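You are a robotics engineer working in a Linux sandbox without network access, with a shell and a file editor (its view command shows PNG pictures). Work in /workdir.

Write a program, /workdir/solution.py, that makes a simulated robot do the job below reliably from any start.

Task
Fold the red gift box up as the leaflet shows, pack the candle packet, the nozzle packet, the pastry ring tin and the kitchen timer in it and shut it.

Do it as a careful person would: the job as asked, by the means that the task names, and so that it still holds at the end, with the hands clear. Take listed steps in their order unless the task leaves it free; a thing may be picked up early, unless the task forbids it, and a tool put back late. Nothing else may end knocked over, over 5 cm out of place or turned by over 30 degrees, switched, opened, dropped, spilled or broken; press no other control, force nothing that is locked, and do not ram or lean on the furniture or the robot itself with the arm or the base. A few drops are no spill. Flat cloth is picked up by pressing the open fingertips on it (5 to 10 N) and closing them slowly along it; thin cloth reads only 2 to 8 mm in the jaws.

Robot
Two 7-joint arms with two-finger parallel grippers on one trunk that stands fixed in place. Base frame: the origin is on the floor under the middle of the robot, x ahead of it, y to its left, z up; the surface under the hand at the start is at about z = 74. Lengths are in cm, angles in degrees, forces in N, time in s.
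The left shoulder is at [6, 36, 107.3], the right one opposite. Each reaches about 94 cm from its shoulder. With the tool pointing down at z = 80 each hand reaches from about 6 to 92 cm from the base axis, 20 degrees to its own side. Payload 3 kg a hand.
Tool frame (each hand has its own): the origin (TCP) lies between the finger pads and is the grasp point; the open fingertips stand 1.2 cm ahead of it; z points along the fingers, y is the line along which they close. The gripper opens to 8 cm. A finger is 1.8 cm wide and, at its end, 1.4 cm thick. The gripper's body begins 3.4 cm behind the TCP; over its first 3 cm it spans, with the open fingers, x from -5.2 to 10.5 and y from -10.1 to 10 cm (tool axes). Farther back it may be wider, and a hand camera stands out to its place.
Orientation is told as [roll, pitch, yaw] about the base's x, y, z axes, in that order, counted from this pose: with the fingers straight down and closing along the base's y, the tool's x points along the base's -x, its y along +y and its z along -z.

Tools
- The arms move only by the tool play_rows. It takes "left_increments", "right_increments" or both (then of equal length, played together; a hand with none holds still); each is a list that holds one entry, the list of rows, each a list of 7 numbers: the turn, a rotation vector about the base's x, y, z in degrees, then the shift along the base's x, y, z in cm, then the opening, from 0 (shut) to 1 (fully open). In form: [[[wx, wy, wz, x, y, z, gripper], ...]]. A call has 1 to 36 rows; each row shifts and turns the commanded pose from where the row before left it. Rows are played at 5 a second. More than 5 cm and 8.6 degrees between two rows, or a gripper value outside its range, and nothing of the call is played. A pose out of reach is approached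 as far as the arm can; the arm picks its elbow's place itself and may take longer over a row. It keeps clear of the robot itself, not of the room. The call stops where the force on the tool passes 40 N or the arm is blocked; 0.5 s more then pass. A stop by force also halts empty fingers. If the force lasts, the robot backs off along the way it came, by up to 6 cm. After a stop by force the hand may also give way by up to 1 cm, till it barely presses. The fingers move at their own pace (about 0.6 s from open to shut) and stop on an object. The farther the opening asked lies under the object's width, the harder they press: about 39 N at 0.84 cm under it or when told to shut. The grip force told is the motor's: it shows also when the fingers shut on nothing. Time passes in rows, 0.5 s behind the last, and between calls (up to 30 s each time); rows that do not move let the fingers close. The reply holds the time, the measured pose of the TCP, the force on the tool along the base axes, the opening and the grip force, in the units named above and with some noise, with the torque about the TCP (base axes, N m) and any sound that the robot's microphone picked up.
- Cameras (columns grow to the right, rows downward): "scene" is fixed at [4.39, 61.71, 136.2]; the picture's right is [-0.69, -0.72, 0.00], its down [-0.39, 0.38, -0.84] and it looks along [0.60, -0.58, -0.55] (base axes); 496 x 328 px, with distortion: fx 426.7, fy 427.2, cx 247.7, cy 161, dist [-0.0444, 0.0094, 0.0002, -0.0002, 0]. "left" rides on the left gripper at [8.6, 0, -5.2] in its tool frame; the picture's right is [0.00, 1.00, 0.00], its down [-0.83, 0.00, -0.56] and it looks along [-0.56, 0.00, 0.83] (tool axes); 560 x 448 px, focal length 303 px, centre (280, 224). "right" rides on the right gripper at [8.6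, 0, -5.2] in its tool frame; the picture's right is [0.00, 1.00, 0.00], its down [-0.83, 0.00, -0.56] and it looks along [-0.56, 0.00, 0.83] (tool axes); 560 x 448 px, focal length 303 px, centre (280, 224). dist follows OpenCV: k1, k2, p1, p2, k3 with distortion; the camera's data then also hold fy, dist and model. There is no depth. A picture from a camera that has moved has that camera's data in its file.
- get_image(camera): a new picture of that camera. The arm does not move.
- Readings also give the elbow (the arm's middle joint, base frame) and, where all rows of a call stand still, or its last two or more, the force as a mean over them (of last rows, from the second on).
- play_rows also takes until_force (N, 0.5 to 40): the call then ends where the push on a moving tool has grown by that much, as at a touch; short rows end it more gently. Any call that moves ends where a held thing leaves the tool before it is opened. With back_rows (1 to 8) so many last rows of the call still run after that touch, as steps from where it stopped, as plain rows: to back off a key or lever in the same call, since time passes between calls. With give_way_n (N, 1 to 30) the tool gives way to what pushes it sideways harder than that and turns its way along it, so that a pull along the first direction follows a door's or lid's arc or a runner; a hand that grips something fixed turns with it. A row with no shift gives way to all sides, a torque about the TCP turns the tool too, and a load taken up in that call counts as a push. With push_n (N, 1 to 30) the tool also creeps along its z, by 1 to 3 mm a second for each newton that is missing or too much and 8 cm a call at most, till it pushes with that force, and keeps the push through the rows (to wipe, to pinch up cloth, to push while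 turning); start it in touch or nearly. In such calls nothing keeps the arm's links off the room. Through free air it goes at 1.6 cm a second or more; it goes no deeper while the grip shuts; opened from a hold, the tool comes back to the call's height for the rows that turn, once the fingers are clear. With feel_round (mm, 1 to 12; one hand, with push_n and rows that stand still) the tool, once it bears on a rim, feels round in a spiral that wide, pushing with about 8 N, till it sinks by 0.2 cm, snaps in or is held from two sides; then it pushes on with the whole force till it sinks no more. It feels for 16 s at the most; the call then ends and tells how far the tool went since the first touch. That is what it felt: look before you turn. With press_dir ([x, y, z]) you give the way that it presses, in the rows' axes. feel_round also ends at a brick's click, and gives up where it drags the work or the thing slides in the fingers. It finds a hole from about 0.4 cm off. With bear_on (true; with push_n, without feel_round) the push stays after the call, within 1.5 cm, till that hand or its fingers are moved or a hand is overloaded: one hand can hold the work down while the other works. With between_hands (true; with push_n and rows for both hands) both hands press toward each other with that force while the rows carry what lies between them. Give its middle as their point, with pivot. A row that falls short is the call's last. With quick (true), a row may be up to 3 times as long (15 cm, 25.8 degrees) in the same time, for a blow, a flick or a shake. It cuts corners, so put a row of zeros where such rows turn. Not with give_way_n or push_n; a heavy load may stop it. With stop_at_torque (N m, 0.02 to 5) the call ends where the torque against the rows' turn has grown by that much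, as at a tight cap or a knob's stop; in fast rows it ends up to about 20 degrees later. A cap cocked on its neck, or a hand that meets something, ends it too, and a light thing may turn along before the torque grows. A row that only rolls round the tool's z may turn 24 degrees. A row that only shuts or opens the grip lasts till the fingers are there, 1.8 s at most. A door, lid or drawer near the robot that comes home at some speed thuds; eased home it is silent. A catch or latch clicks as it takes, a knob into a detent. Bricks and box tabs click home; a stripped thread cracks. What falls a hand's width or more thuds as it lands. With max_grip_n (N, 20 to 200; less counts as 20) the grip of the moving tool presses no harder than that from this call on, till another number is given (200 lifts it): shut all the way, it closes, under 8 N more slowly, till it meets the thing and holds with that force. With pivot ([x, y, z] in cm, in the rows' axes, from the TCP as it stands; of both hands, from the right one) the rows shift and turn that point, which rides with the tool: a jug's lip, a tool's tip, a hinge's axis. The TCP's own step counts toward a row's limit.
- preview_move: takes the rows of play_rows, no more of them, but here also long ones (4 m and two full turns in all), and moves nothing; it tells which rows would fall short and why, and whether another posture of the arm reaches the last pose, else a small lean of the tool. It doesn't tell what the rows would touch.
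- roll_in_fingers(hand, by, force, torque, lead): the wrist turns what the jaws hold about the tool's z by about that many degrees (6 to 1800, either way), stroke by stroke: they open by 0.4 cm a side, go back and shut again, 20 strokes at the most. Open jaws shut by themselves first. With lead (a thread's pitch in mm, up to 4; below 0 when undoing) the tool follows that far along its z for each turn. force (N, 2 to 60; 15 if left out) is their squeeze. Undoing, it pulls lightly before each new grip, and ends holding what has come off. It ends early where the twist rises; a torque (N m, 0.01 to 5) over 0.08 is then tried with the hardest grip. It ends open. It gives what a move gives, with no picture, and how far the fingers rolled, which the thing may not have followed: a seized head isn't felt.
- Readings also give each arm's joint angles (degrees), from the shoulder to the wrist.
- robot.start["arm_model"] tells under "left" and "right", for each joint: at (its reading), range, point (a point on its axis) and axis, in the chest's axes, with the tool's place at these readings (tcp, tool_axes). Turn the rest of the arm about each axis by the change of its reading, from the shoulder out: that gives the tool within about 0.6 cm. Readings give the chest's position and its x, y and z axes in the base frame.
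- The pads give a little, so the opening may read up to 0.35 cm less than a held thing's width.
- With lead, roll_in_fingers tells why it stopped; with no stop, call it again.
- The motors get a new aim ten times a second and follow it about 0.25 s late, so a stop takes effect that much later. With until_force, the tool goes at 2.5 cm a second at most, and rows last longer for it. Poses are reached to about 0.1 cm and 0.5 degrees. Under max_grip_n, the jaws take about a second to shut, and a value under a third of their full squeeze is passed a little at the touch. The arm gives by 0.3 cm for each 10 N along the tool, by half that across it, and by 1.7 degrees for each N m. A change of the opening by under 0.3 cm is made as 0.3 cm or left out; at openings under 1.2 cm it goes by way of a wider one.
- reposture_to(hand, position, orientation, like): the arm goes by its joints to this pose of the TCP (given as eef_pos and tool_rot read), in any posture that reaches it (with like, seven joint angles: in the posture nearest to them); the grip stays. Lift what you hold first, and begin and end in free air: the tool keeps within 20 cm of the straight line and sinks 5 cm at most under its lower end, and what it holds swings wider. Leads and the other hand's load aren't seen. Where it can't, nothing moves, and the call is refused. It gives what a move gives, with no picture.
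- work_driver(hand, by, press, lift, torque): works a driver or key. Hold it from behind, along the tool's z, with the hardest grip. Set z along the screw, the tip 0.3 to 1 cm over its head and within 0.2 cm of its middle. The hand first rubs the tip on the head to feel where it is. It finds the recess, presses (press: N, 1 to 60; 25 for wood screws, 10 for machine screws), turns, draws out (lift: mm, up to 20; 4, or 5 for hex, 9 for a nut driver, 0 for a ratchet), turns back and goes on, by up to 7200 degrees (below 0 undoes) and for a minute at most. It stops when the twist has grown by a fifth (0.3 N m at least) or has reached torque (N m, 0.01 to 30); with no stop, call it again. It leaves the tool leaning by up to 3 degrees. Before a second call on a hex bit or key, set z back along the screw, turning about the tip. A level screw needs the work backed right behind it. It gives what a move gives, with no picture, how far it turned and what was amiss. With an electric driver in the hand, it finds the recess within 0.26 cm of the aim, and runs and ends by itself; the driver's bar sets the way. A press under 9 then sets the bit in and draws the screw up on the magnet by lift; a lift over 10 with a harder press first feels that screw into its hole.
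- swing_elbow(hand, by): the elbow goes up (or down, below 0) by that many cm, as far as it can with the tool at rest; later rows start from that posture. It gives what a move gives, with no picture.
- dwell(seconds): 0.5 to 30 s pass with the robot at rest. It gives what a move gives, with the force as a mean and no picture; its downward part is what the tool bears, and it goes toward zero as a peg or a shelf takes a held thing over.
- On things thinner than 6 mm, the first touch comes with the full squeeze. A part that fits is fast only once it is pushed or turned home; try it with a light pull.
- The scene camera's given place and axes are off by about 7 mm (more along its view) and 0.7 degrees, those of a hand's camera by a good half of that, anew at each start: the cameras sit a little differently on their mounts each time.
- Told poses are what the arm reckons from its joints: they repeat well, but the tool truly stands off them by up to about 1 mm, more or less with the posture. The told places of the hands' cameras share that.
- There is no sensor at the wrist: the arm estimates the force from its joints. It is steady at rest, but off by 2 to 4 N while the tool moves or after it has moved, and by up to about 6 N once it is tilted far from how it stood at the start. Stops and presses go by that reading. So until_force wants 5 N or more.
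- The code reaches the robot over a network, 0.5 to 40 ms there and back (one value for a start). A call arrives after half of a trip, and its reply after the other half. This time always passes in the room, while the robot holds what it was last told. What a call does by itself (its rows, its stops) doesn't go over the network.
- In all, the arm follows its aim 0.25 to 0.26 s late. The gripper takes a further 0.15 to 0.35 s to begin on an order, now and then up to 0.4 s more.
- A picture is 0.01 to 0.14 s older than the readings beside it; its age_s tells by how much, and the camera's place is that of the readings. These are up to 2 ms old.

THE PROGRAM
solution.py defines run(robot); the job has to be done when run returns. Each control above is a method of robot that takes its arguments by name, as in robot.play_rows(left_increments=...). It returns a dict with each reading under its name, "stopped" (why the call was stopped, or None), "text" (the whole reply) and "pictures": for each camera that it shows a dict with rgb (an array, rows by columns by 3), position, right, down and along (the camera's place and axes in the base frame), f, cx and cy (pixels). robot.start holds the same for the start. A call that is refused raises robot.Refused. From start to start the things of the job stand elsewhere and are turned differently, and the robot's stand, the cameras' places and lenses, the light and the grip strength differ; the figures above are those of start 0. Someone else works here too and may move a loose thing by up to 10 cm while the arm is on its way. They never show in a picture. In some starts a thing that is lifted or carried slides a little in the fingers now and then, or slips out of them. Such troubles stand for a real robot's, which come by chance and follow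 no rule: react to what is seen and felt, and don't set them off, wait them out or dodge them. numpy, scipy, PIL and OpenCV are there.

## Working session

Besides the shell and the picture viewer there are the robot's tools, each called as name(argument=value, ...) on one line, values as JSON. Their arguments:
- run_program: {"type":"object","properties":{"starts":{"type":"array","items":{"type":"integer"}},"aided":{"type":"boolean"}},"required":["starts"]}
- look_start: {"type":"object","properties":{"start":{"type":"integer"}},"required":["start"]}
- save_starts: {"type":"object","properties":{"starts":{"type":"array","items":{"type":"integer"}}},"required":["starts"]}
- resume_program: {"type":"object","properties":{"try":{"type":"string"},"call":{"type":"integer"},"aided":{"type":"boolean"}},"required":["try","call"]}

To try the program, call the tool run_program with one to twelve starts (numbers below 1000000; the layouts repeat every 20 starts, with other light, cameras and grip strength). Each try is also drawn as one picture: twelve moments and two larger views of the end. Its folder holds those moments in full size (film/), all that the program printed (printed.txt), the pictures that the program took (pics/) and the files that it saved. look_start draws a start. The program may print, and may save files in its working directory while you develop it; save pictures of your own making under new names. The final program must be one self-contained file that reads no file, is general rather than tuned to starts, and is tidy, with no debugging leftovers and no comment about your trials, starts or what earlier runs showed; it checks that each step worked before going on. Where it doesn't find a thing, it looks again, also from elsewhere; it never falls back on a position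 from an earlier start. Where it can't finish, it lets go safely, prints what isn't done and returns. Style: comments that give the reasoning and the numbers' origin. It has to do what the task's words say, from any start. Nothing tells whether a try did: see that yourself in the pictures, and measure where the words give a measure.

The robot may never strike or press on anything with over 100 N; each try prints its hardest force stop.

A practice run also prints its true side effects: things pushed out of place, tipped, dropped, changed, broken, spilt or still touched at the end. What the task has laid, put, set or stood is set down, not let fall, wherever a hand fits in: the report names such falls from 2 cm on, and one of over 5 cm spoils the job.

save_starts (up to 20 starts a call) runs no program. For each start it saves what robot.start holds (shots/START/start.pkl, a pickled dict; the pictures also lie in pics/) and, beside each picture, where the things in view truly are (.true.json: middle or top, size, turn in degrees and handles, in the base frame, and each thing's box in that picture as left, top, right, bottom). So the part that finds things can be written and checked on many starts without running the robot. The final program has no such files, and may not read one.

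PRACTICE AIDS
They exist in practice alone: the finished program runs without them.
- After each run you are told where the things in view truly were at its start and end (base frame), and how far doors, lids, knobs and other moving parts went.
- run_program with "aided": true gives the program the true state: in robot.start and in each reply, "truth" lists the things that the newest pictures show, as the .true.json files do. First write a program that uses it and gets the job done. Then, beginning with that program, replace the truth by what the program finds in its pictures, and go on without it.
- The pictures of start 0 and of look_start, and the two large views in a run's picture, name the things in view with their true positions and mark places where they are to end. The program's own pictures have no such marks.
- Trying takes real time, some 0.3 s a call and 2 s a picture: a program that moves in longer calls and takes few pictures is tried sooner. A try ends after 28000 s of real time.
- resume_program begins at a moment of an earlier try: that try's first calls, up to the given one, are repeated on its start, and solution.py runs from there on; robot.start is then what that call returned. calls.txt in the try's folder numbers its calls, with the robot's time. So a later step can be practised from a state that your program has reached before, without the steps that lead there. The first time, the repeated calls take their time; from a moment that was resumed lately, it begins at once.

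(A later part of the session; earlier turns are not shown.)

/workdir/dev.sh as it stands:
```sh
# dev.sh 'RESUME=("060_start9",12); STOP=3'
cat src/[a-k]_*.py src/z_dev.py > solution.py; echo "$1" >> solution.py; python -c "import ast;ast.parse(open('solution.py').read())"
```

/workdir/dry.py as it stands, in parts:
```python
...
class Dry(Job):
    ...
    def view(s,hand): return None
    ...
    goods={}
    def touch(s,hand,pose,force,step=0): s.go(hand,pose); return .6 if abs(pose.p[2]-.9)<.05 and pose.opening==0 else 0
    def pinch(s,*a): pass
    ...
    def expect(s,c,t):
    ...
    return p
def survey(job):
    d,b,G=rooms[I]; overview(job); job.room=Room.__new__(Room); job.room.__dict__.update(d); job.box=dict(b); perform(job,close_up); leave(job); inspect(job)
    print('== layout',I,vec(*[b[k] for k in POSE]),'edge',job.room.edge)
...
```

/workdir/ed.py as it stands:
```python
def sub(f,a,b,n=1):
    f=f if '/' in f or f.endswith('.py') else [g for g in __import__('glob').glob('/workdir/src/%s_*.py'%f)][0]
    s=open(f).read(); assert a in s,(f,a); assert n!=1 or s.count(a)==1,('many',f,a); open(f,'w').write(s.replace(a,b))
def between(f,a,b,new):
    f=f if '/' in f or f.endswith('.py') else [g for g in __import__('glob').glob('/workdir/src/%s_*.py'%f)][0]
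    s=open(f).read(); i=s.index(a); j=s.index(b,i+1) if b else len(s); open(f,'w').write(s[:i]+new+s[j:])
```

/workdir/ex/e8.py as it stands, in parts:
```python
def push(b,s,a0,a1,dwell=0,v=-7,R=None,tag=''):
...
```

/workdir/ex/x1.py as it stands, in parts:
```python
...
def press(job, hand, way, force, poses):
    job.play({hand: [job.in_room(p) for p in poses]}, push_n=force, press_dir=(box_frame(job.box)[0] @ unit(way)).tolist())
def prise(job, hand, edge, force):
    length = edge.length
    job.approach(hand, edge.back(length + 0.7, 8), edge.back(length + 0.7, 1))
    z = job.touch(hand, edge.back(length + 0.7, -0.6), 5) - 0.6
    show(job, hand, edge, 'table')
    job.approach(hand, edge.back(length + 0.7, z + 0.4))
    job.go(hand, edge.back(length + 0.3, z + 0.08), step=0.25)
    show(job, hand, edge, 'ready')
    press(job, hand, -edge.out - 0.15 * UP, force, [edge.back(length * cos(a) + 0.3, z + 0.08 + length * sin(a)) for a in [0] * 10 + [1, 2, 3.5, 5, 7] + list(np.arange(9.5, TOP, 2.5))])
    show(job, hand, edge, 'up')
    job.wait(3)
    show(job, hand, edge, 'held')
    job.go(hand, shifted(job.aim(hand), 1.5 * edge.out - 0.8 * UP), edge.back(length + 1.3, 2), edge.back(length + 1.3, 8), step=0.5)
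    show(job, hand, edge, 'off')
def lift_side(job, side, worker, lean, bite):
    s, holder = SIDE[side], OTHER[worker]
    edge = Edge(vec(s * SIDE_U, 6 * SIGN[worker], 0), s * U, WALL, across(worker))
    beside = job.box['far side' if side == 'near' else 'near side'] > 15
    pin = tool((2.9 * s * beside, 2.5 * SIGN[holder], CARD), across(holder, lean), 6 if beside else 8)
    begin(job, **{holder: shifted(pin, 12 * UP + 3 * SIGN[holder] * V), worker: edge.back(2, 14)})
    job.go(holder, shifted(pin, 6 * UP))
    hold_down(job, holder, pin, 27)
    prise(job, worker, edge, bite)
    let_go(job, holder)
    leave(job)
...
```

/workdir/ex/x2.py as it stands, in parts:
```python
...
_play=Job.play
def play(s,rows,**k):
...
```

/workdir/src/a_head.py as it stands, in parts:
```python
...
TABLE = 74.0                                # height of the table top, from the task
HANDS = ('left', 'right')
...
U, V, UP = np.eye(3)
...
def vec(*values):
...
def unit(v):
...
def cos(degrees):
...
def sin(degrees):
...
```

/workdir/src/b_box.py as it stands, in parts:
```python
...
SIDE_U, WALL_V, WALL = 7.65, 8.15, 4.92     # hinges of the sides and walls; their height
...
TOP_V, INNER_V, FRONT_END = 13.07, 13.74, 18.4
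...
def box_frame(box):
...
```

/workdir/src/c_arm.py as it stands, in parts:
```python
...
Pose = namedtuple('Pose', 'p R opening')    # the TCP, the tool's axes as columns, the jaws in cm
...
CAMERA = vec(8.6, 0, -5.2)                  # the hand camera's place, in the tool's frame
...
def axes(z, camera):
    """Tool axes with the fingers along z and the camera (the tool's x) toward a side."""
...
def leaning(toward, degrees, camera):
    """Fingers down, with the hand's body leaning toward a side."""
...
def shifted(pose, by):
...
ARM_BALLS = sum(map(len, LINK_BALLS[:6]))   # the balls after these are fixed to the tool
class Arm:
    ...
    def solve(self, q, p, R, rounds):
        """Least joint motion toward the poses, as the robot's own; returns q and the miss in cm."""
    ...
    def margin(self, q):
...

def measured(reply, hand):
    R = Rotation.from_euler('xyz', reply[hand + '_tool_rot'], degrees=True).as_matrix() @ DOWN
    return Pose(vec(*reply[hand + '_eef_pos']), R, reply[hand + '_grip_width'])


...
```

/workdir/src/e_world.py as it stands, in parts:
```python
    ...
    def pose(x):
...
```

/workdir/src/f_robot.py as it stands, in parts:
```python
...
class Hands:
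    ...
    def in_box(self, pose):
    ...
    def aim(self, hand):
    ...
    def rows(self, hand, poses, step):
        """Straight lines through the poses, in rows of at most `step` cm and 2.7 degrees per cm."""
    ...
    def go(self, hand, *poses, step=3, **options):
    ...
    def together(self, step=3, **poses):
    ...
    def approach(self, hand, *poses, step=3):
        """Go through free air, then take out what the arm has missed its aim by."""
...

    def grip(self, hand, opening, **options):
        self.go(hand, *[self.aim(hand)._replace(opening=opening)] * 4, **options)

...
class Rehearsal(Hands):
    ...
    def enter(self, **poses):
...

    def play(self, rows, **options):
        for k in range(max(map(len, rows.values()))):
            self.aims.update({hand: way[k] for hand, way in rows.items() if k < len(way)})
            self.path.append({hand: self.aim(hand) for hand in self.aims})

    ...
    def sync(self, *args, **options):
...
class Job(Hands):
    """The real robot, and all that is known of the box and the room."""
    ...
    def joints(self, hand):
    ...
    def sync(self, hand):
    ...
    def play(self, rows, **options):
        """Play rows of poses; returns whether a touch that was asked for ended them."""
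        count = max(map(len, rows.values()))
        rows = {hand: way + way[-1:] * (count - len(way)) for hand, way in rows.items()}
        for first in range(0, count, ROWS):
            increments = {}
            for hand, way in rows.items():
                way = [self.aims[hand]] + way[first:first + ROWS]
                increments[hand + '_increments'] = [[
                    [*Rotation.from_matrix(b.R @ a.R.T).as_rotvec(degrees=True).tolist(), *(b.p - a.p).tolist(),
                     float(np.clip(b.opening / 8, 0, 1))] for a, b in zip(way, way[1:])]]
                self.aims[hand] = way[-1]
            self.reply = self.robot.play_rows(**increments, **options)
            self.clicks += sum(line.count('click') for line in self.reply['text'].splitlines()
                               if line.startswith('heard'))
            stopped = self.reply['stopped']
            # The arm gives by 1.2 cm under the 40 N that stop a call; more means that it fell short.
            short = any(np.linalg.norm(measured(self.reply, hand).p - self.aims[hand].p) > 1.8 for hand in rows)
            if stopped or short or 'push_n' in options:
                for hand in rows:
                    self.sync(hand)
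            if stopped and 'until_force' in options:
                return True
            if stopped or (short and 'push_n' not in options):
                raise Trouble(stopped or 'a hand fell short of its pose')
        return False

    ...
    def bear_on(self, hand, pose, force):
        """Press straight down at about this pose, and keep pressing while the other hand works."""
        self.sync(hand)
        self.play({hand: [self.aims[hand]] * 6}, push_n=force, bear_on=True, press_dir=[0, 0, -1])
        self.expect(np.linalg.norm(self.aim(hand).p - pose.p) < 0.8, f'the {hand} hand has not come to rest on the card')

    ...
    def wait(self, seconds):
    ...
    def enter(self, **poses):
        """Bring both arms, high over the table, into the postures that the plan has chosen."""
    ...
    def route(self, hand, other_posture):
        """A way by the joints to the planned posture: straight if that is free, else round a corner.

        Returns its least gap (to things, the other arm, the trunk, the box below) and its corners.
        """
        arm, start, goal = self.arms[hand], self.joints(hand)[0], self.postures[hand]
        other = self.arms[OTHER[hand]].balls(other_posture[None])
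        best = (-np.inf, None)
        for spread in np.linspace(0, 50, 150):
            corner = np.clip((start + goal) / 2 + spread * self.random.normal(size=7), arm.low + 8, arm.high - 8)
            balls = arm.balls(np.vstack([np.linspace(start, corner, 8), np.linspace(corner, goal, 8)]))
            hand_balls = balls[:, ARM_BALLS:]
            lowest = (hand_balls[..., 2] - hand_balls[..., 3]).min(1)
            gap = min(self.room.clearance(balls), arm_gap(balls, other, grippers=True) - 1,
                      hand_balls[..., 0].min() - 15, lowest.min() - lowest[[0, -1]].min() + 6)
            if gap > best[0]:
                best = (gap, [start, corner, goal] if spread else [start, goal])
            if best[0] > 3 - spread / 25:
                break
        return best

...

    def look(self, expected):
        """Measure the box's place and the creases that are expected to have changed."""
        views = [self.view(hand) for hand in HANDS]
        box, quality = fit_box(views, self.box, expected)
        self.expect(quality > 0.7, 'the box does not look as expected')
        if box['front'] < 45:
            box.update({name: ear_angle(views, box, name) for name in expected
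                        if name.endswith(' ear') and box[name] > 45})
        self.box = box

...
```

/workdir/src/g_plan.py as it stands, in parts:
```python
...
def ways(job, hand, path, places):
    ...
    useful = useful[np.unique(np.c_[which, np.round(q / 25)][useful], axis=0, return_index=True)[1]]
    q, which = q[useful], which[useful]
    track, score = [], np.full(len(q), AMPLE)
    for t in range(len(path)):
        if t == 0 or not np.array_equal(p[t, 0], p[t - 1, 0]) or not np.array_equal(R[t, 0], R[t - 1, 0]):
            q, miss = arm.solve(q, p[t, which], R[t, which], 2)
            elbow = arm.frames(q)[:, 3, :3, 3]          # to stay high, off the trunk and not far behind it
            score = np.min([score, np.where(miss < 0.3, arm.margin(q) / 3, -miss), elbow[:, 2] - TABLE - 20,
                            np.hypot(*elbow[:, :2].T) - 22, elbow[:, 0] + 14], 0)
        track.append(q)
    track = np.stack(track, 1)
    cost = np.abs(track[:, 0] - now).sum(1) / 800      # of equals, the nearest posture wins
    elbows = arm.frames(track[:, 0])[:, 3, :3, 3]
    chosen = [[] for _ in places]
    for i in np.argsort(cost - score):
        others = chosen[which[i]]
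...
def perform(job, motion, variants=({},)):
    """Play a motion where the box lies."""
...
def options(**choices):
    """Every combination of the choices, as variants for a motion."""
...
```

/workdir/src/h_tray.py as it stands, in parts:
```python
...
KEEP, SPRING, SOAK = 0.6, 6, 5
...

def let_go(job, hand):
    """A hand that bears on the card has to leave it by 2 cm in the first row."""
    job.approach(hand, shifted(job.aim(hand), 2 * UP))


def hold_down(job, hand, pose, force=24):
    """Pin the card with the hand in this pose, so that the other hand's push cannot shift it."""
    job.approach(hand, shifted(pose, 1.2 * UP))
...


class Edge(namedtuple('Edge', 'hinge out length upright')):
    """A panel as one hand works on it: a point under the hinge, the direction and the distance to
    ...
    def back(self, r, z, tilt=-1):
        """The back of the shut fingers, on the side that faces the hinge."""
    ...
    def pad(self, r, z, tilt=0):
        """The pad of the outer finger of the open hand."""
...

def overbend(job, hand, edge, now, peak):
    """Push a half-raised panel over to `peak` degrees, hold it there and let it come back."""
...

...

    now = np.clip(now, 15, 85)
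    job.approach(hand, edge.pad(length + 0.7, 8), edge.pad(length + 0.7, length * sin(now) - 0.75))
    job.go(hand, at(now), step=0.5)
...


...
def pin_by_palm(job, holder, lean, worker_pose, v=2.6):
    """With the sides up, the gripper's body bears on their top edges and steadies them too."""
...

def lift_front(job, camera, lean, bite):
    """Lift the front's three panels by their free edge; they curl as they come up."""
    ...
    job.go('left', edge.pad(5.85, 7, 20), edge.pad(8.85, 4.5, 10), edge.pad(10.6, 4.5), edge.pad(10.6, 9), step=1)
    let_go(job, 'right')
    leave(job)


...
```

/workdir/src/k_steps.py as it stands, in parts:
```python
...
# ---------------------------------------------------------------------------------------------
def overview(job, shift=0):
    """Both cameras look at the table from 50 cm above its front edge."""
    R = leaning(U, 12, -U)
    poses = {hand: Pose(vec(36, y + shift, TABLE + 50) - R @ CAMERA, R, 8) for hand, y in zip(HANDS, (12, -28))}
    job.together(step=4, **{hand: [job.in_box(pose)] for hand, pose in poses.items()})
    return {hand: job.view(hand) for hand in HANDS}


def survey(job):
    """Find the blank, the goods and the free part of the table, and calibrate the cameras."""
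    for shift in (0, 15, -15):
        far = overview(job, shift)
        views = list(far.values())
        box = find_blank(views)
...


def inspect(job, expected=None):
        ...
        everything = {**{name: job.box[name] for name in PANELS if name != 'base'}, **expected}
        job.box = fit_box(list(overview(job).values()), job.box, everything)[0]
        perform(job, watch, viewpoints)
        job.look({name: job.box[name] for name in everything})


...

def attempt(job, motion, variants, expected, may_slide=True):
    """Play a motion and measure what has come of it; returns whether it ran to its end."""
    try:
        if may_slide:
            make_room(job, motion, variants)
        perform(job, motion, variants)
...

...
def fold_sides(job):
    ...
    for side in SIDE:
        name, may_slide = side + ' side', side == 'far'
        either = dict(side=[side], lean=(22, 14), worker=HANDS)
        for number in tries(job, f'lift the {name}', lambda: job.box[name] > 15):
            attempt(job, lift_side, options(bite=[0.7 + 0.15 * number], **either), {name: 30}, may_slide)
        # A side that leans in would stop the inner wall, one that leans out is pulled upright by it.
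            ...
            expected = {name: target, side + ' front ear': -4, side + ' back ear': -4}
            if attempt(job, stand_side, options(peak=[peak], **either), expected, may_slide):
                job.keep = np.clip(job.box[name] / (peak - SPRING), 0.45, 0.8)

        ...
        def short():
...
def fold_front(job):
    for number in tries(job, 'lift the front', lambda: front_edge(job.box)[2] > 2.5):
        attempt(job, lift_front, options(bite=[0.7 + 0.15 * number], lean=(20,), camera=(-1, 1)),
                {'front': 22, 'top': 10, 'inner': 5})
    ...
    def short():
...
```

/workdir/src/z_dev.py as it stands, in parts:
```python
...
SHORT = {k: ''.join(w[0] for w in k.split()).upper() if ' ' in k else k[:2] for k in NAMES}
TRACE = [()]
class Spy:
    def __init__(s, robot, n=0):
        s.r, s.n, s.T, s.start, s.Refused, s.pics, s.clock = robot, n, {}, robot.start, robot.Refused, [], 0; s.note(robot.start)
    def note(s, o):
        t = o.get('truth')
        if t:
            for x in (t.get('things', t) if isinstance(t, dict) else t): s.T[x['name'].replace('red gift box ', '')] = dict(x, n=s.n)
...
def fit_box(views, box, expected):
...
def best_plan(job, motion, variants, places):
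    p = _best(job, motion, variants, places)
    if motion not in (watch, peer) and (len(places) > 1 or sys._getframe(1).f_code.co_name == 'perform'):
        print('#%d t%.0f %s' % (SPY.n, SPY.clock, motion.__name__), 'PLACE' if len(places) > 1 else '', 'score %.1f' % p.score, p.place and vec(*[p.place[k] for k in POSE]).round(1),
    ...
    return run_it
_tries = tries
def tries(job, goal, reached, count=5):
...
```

```bash
cd /workdir && cat > /tmp/e4.py <<'EOF'
from ed import *
# own gap
sub('c','''

def measured(reply''','''
    def own_gap(self, q):
        """Room of the forearm and the hand from the arm's own shoulder, and from each other.

        It is counted from where the robot begins to swing the elbow away, which must not happen
        unplanned beside the other arm.
        """
        def gap(a, b):
            distances = np.linalg.norm(a[:, :, None, :3] - b[:, None, :, :3], axis=3)
            return (distances - a[:, :, None, 3] - b[:, None, :, 3]).min((1, 2))

        balls = self.balls(q)
        return np.minimum(gap(balls[:, :8], balls[:, 20:]) - 2, gap(balls[:, 20:25], balls[:, ARM_BALLS + 2:]) - 0.7)


def measured(reply''')
sub('g','''elbow[:, 0] + 14], 0)''','''elbow[:, 0] + 14, arm.own_gap(q)], 0)''')
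sub('f','''                      hand_balls[..., 0].min() - 15,''','''                      arm.own_gap(postures).min() + 1, hand_balls[..., 0].min() - 15,
                     ''')
sub('f','''            balls = arm.balls(np.vstack([np.linspace(start, corner, 8), np.linspace(corner, goal, 8)]))
''','''            postures = np.vstack([np.linspace(start, corner, 8), np.linspace(corner, goal, 8)])
            balls = arm.balls(postures)
''')
# press and slack
sub('f','''    def grip(self, hand, opening''','''    def press(self, hand, poses, way, force):
        """A row for each pose, while the hand creeps along `way` so as to push with this force."""
        self.play({hand: list(map(self.in_room, poses))}, slack=np.inf, push_n=force,
                  press_dir=(box_frame(self.box)[0] @ unit(way)).tolist())

    def grip(self, hand, opening''')
between('f','    def play(self, rows, **options):\n        """Play','        count = max(map(len, rows.values()))\n        rows = {','''    def play(self, rows, slack=1.8, **options):
        """Play rows of poses; returns whether a touch that was asked for ended them.

        The arm gives by 1.2 cm under the 40 N that stop a call; more than `slack` means that it fell short.
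        """
''')
between('f','            # The arm gives by 1.2','            if stopped or short or','''            short = any(np.linalg.norm(measured(self.reply, hand).p - self.aims[hand].p) > slack for hand in rows)
''')
sub('f',"if stopped or (short and 'push_n' not in options):","if stopped or short:")
sub('f',"self.play({hand: [self.aims[hand]] * 6}, push_n","self.play({hand: [self.aims[hand]] * 6}, slack=np.inf, push_n")
between('h','def let_go','def hold_down','''def let_go(job, hand):
    """A hand that bears on the card aims up to 2 cm into it, and has to come free in the first row."""
    job.go(hand, shifted(job.aim(hand), 3 * UP), step=4, slack=3)
    job.sync(hand)


''')
sub('h',"def hold_down(job, hand, pose, force=24):","def hold_down(job, hand, pose, force=26):")
between('h','def prise','def overbend','''def prise(job, hand, edge, force, top):
    """Raise a flat panel to `top` degrees, although no fingertip gets under the card as it lies.

    The fingers set out from the table and keep pushing into the edge, so friction carries it up with them.
    """
    beside = edge.length + 0.7
    job.approach(hand, edge.back(beside, 8), edge.back(beside, 1))
    # The arm's height is only good to a millimetre, so it is taken from a touch on the table.
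    z = job.touch(hand, edge.back(beside, -0.6), 5) - 0.6
    job.expect(abs(z) < 0.25, 'the table is not felt beside the card')
    job.approach(hand, edge.back(beside, z + 0.4))
    # Fingers that rub on the table jam, so they keep 0.6 mm over it and sink only as they push.
    arc = [edge.back(edge.length * cos(a) + 0.3, z + 0.06 + edge.length * sin(a))
           for a in (*[0] * 10, *np.interp(np.arange(1, 6 + top / 2.5), (0, 6, 5 + top / 2.5), (0, 7, top)))]
    job.go(hand, arc[0], step=0.25)
    job.press(hand, arc, -edge.out - 0.15 * UP, force)
    job.wait(SOAK)
    job.go(hand, shifted(job.aim(hand), 1.5 * edge.out - 0.8 * UP), edge.back(beside + 0.6, 2), step=0.5)
    job.approach(hand, edge.back(beside + 0.6, 4))


''')
sub('h',"    now = np.clip(now, 15, 85)\n","    # The pad sets out well below the edge, and meets it wherever it is.\n    now = np.clip(now - 8, 14, 80)\n")
sub('h','''def lift_side(job, side, worker, lean, bite):''','''def lift_side(job, side, worker, lean, force):''')
between('h',"    prise(job, worker, edge, bite)","    let_go(job, holder)","    prise(job, worker, edge, force, 56)\n")
between('h','def lift_front','    let_go(job, \'right\')','''def lift_front(job, camera, lean, force):
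    """Lift the front's three panels by their free edge.

    They curl under a steady push, so once the edge is off the table a finger pad takes it along an arc.
    """
    edge = Edge(WALL_V * V, V, FRONT_END - WALL_V, axes(-UP, camera * U))
    pin_by_palm(job, 'right', lean, edge.back(7, 12))
    prise(job, 'left', edge, force, 15)
    job.approach('left', *[edge.pad(edge.length + 0.8, 3, 2.6)] * 3, edge.pad(edge.length + 0.7, 0.3, 2.6), step=2)
    given = job.touch('left', edge.pad(edge.length - 1, 0.3, 2.6), 5) - 1
    job.go('left', *[edge.pad(given + r * cos(a), r * sin(a) - 0.6, np.interp(a, (25, 60), (2.6, 20)))
                     for a in (5.5, 7, 10, 13, 16, 20, 24, *range(28, 66, 4))
                     for r in [np.interp(a, (4, 20, 40, 70), (9.95, 9.7, 9.5, 9.4))]])
    job.wait(2)
    job.go('left', edge.pad(5.85, 7, 20), edge.pad(8.85, 4.5, 10), edge.pad(10.6, 4.5), edge.pad(10.6, 9), step=1)
''')
sub('k',"options(bite=[0.7 + 0.15 * number], **either), {name: 30}","options(force=[14 + number], **either), {name: 28}")
sub('k',"options(bite=[0.7 + 0.15 * number], lean","options(force=[10 + number], lean")
between('k','def overview','def survey','''def overview(job, shift=0):
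    """Poses in which both cameras look at the table from 50 cm above its front edge."""
    R = leaning(U, 12, -U)
    return {hand: job.in_box(Pose(vec(36, y + shift, TABLE + 50) - R @ CAMERA, R, 8))
            for hand, y in zip(HANDS, (12, -28))}


def watch_from_above(job):
    job.enter(**overview(job))


''')
sub('k',"        far = overview(job, shift)\n","        job.together(step=4, **{hand: [pose] for hand, pose in overview(job, shift).items()})\n        far = {hand: job.view(hand) for hand in HANDS}\n")
sub('k',"        job.box = fit_box(list(overview(job).values()), job.box, everything)[0]\n","        perform(job, watch_from_above)\n        job.box = fit_box([job.view(hand) for hand in HANDS], job.box, everything)[0]\n")
sub('dry.py',"overview(job); job.room","job.together(step=4, **{hand: [pose] for hand, pose in overview(job).items()}); job.room")
sub('dry.py',"return .6 if abs(pose.p[2]-.9)<.05 and pose.opening==0 else 0","return .6 if abs(pose.p[2]-.6)<.05 and pose.opening==0 else 0")
sub('dry.py',"'bite',","'force',")
sub('z','''_tries = tries''','''_play = Job.play
def _checked(s, rows, **k):
    before = {h: s.joints(h) for h in rows}
    try: return _play(s, rows, **k)
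    finally:
        for h, way in rows.items():
            q, end = before[h], measured(s.reply, h)
            if np.linalg.norm(end.p - way[-1].p) > 2: continue
            for p in way: q, _ = s.arms[h].solve(q, p.p[None], p.R[None], 3)
            if np.abs(q - s.joints(h)).max() > 14: print('   #%d DRIFT' % SPY.n, h, q[0].round().astype(int), s.joints(h)[0].round().astype(int), 'own %.1f margin %.0f' % (s.arms[h].own_gap(q)[0], s.arms[h].margin(q)[0]))
Job.play = _checked
_tries = tries''')
sub('z',"if motion not in (watch, peer) and","if motion not in (watch, peer, close_up) and")
EOF
PYTHONPATH=. python /tmp/e4.py && (python dry.py 0 7 13 > /tmp/d1.txt 2>&1 & python dry.py 11 17 3 > /tmp/d2.txt 2>&1; wait; cat /tmp/d1.txt /tmp/d2.txt | cut -c1-170)
```

```text
== layout 0 [ 69.3 -14.2  -0.2] edge 45.0
  lift_side    n=1 score 0.0 None None 0.3s
  lift_side    n=132 score 4.0 [ 60. -14.  15.] {'side': 'far', 'lean': 22, 'worker': 'left'} 2.9s
  slide_box    n=1 score 4.0 [ 69.3 -14.2  -0.2] {'lean': 0, 'camera': 1, 'hand': 'right'} 0.1s
  twist_tab    n=1 score 0.0 None None 0.3s
  twist_tab    n=206 score 4.0 [ 60. -14. -15.] {'name': 'far wing', 'lean': 64, 'camera': -1, 'holder_camera': -1} 18.5s
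  slide_box    n=1 score 4.0 [ 60. -14.  15.] {'lean': 0, 'camera': 1, 'hand': 'right'} 0.0s
calls 388 time 861
cpu 37 [0, 0, 0, 1, 0, 0, 0, 0]
  close_up     n=1 score 2.4 [ 51.1 -19.2 -29. ] {} 0.0s
== layout 7 [ 51.1 -19.2 -29. ] edge 35.0
  fold_ears    n=1 score 0.0 None None 0.3s
  fold_ears    n=52 score 4.0 [ 53. -10.   0.] {'worker': 'right', 'lean': 20, 'tilt': 0} 4.6s
  slide_box    n=1 score 4.0 [ 51.1 -19.2 -29. ] {'lean': 0, 'camera': 1, 'hand': 'left'} 0.1s
  lift_front   n=1 score 1.6 [ 53. -10.   0.] {'lean': 20, 'camera': -1} 0.2s
  lift_front   n=49 score 4.0 [ 53. -14.   0.] {'lean': 20, 'camera': -1} 1.0s
  slide_box    n=1 score 4.0 [ 53. -10.   0.] {'lean': 0, 'camera': 1, 'hand': 'right'} 0.0s
  twist_tab    n=1 score 2.3 [ 53. -14.   0.] {'name': 'far wing', 'lean': 64, 'camera': -1, 'holder_camera': -1} 0.3s
  twist_tab    n=73 score 4.0 [ 53. -10.   0.] {'name': 'far wing', 'lean': 64, 'camera': -1, 'holder_camera': -1} 4.7s
  slide_box    n=1 score 4.0 [ 53. -14.   0.] {'lean': 0, 'camera': 1, 'hand': 'right'} 0.0s
  shut_lid     n=1 score 0.0 None None 0.3s
  shut_lid     n=94 score 4.0 [ 56. -10. -15.] {'lean': 10} 8.2s
  slide_box    n=1 score 4.0 [ 53. -10.   0.] {'lean': 0, 'camera': 1, 'hand': 'right'} 0.0s
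calls 421 time 930
cpu 34 [1, 2, 0, 1, 0, 0, 0, 0, 0]
== layout 13 [ 58.  -27.4  31.3] edge 45.0
  lift_side    n=1 score 0.0 None None 0.3s
  lift_side    n=36 score 4.0 [ 57. -26.  30.] {'side': 'far', 'lean': 22, 'worker': 'left'} 0.5s
  slide_box    n=1 score 4.0 [ 58.  -27.4  31.3] {'lean': 0, 'camera': 1, 'hand': 'right'} 0.0s
  roll_tray    n=1 score 0.0 None None 0.5s
  roll_tray    n=91 score 4.0 [ 57. -26.  15.] {'lean': 20, 'camera': -1, 'hand': 'right'} 11.3s
  slide_box    n=1 score 4.0 [ 57. -26.  30.] {'lean': 0, 'camera': 1, 'hand': 'right'} 0.0s
  twist_tab    n=1 score 0.0 None None 0.2s
  twist_tab    n=91 score 4.0 [ 60. -22. -15.] {'name': 'far wing', 'lean': 64, 'camera': -1, 'holder_camera': -1} 3.8s
  slide_box    n=1 score 4.0 [ 57. -26.  15.] {'lean': 0, 'camera': 1, 'hand': 'right'} 0.1s
  stand_wings  n=1 score 0.0 None None 0.2s
  stand_wings  n=99 score 4.0 [ 54. -18.   0.] {'tilt': 13} 3.9s
  slide_box    n=1 score 4.0 [ 60. -22. -15.] {'lean': 0, 'camera': 1, 'hand': 'right'} 0.4s
  shut_lid     n=1 score 0.0 None None 0.3s
  shut_lid     n=107 score 4.0 [ 57. -34.   0.] {'lean': 10} 9.3s
  slide_box    n=1 score 4.0 [ 54. -18.   0.] {'lean': 0, 'camera': 1, 'hand': 'right'} 0.6s
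calls 439 time 971
cpu 45 [0, 0, 0, 0, 0, 0, 0, 1, 0, 0]
== layout 11 [ 55.  -35.5  10.5] edge 35.0
  lift_side    n=1 score 0.0 None None 0.3s
  lift_side    n=31 score 4.0 [ 47. -34.  30.] {'side': 'far', 'lean': 22, 'worker': 'left'} 0.7s
  slide_box    n=1 score 4.0 [ 55.  -35.5  10.5] {'lean': 20, 'camera': 1, 'hand': 'right'} 0.5s
  twist_tab    n=1 score 0.0 None None 0.4s
  twist_tab    n=100 score 4.0 [ 47. -26.  15.] {'name': 'near wing', 'lean': 64, 'camera': 1, 'holder_camera': -1} 3.1s
  slide_box    n=1 score 4.0 [ 47. -34.  30.] {'lean': 20, 'camera': 1, 'hand': 'left'} 0.8s
  twist_tab    n=1 score 0.0 None None 0.4s
  twist_tab    n=100 score 4.0 [ 47. -26.   0.] {'name': 'far wing', 'lean': 64, 'camera': -1, 'holder_camera': -1} 6.3s
  slide_box    n=1 score 4.0 [ 47. -26.  15.] {'lean': 0, 'camera': 1, 'hand': 'left'} 0.2s
      route  right arm 0.8 twist_tab
  stand_wings  n=1 score 0.0 None None 0.2s
  stand_wings  n=107 score 4.0 [ 44. -26.   0.] {'tilt': 20} 5.5s
  slide_box    n=1 score 4.0 [ 47. -26.   0.] {'lean': 0, 'camera': 1, 'hand': 'left'} 0.1s
  shut_lid     n=1 score 0.0 None None 0.3s
  shut_lid     n=112 score 4.0 [ 56. -34. -15.] {'lean': 10} 8.1s
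  slide_box    n=1 score 4.0 [ 44. -26.   0.] {'lean': 20, 'camera': 1, 'hand': 'left'} 0.4s
calls 428 time 938
cpu 46 [0, 2, 2, 2, 1, 2, 1, 1, 1, 0, 0]
== layout 17 [ 52.1 -30.1 -14.4] edge 40.0
  lift_side    n=15 score 4.0 [ 49. -30.   0.] {'side': 'far', 'lean': 22, 'worker': 'right'} 0.5s
  slide_box    n=1 score 4.0 [ 52.1 -30.1 -14.4] {'lean': 0, 'camera': 1, 'hand': 'left'} 0.1s
  fold_ears    n=1 score 2.4 [ 49. -30.   0.] {'worker': 'right', 'lean': 20, 'tilt': 10} 0.3s
  fold_ears    n=21 score 4.0 [ 55. -30.   0.] {'worker': 'right', 'lean': 20, 'tilt': 0} 0.4s
  slide_box    n=1 score 4.0 [ 49. -30.   0.] {'lean': 0, 'camera': 1, 'hand': 'left'} 0.3s
  twist_tab    n=1 score 0.0 None None 0.2s
  twist_tab    n=49 score 4.0 [ 55. -26. -15.] {'name': 'far wing', 'lean': 64, 'camera': -1, 'holder_camera': -1} 2.6s
  slide_box    n=1 score 4.0 [ 55. -30.   0.] {'lean': 0, 'camera': 1, 'hand': 'right'} 0.0s
  stand_wings  n=1 score 0.0 None None 0.2s
  stand_wings  n=57 score 4.0 [ 58. -18. -15.] {'tilt': 13} 1.4s
  slide_box    n=1 score 4.0 [ 55. -26. -15.] {'lean': 0, 'camera': 1, 'hand': 'right'} 0.4s
  shut_lid     n=1 score 0.0 None None 0.3s
  shut_lid     n=63 score 4.0 [ 55. -34. -15.] {'lean': 10} 5.7s
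  slide_box    n=1 score 4.0 [ 58. -18. -15.] {'lean': 0, 'camera': 1, 'hand': 'right'} 0.1s
calls 437 time 966
cpu 27 [0, 0, 2, 1, 2, 0, 0, 0, 2, 1]
== layout 3 [ 58.8 -26.4 -28. ] edge 40.0
  stand_side   n=1 score 1.8 [ 58.8 -26.4 -28. ] {'side': 'near', 'lean': 22, 'worker': 'right'} 0.3s
  stand_side   n=1 score 2.9 [ 58.8 -26.4 -28. ] {'side': 'near', 'lean': 14, 'worker': 'right'} 0.3s
  lift_side    n=1 score 0.0 None None 0.2s
  lift_side    n=68 score 4.0 [ 55. -30.   0.] {'side': 'far', 'lean': 22, 'worker': 'right'} 4.5s
  slide_box    n=1 score 4.0 [ 58.8 -26.4 -28. ] {'lean': 0, 'camera': 1, 'hand': 'left'} 0.1s
  twist_tab    n=1 score 0.0 None None 0.2s
  twist_tab    n=151 score 4.0 [ 55. -26. -15.] {'name': 'far wing', 'lean': 64, 'camera': -1, 'holder_camera': -1} 7.5s
  slide_box    n=1 score 4.0 [ 55. -30.   0.] {'lean': 0, 'camera': 1, 'hand': 'right'} 0.0s
  stand_wings  n=1 score 0.0 None None 0.2s
  stand_wings  n=167 score 4.0 [ 58. -18. -15.] {'tilt': 13} 3.6s
  slide_box    n=1 score 4.0 [ 55. -26. -15.] {'lean': 0, 'camera': 1, 'hand': 'right'} 0.4s
  shut_lid     n=1 score 0.0 None None 0.3s
  shut_lid     n=172 score 4.0 [ 55. -34. -15.] {'lean': 10} 16.1s
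  slide_box    n=1 score 4.0 [ 58. -18. -15.] {'lean': 0, 'camera': 1, 'hand': 'right'} 0.1s
calls 425 time 945
cpu 48 [0, 0, 2, 1, 2, 0, 0, 0, 2, 1]
```

```bash
cd /workdir && cat > /tmp/e5.py <<'EOF'
from ed import *
sub('z',"TRACE = [()]\n","""TRACE = [()]
_print, QUIET = print, [True]
def print(*a):
    s = ' '.join(map(str, a)); open('log.txt', 'a').write(s + '\\n')
    if not QUIET[0] or any(w in s for w in ('FAILED', 'END', 'broken off', 'packing the', 'DRIFT', 'leant')): _print(s[:150])
""")
sub('k','''        name, may_slide = side + ' side', side == 'far'
''','''        name = side + ' side'
''')
sub('k',", {name: 28}, may_slide)",", {name: 28})")
sub('k',"expected, may_slide):\n                job.keep","expected):\n                job.keep")
sub('k',"def attempt(job, motion, variants, expected, may_slide=True):","def attempt(job, motion, variants, expected):")
sub('k',"        if may_slide:\n","        if job.box['near side'] > 65:\n")
EOF
PYTHONPATH=. python /tmp/e5.py && sh dev.sh 'COUNT=3'
```

```text
(no output)
```

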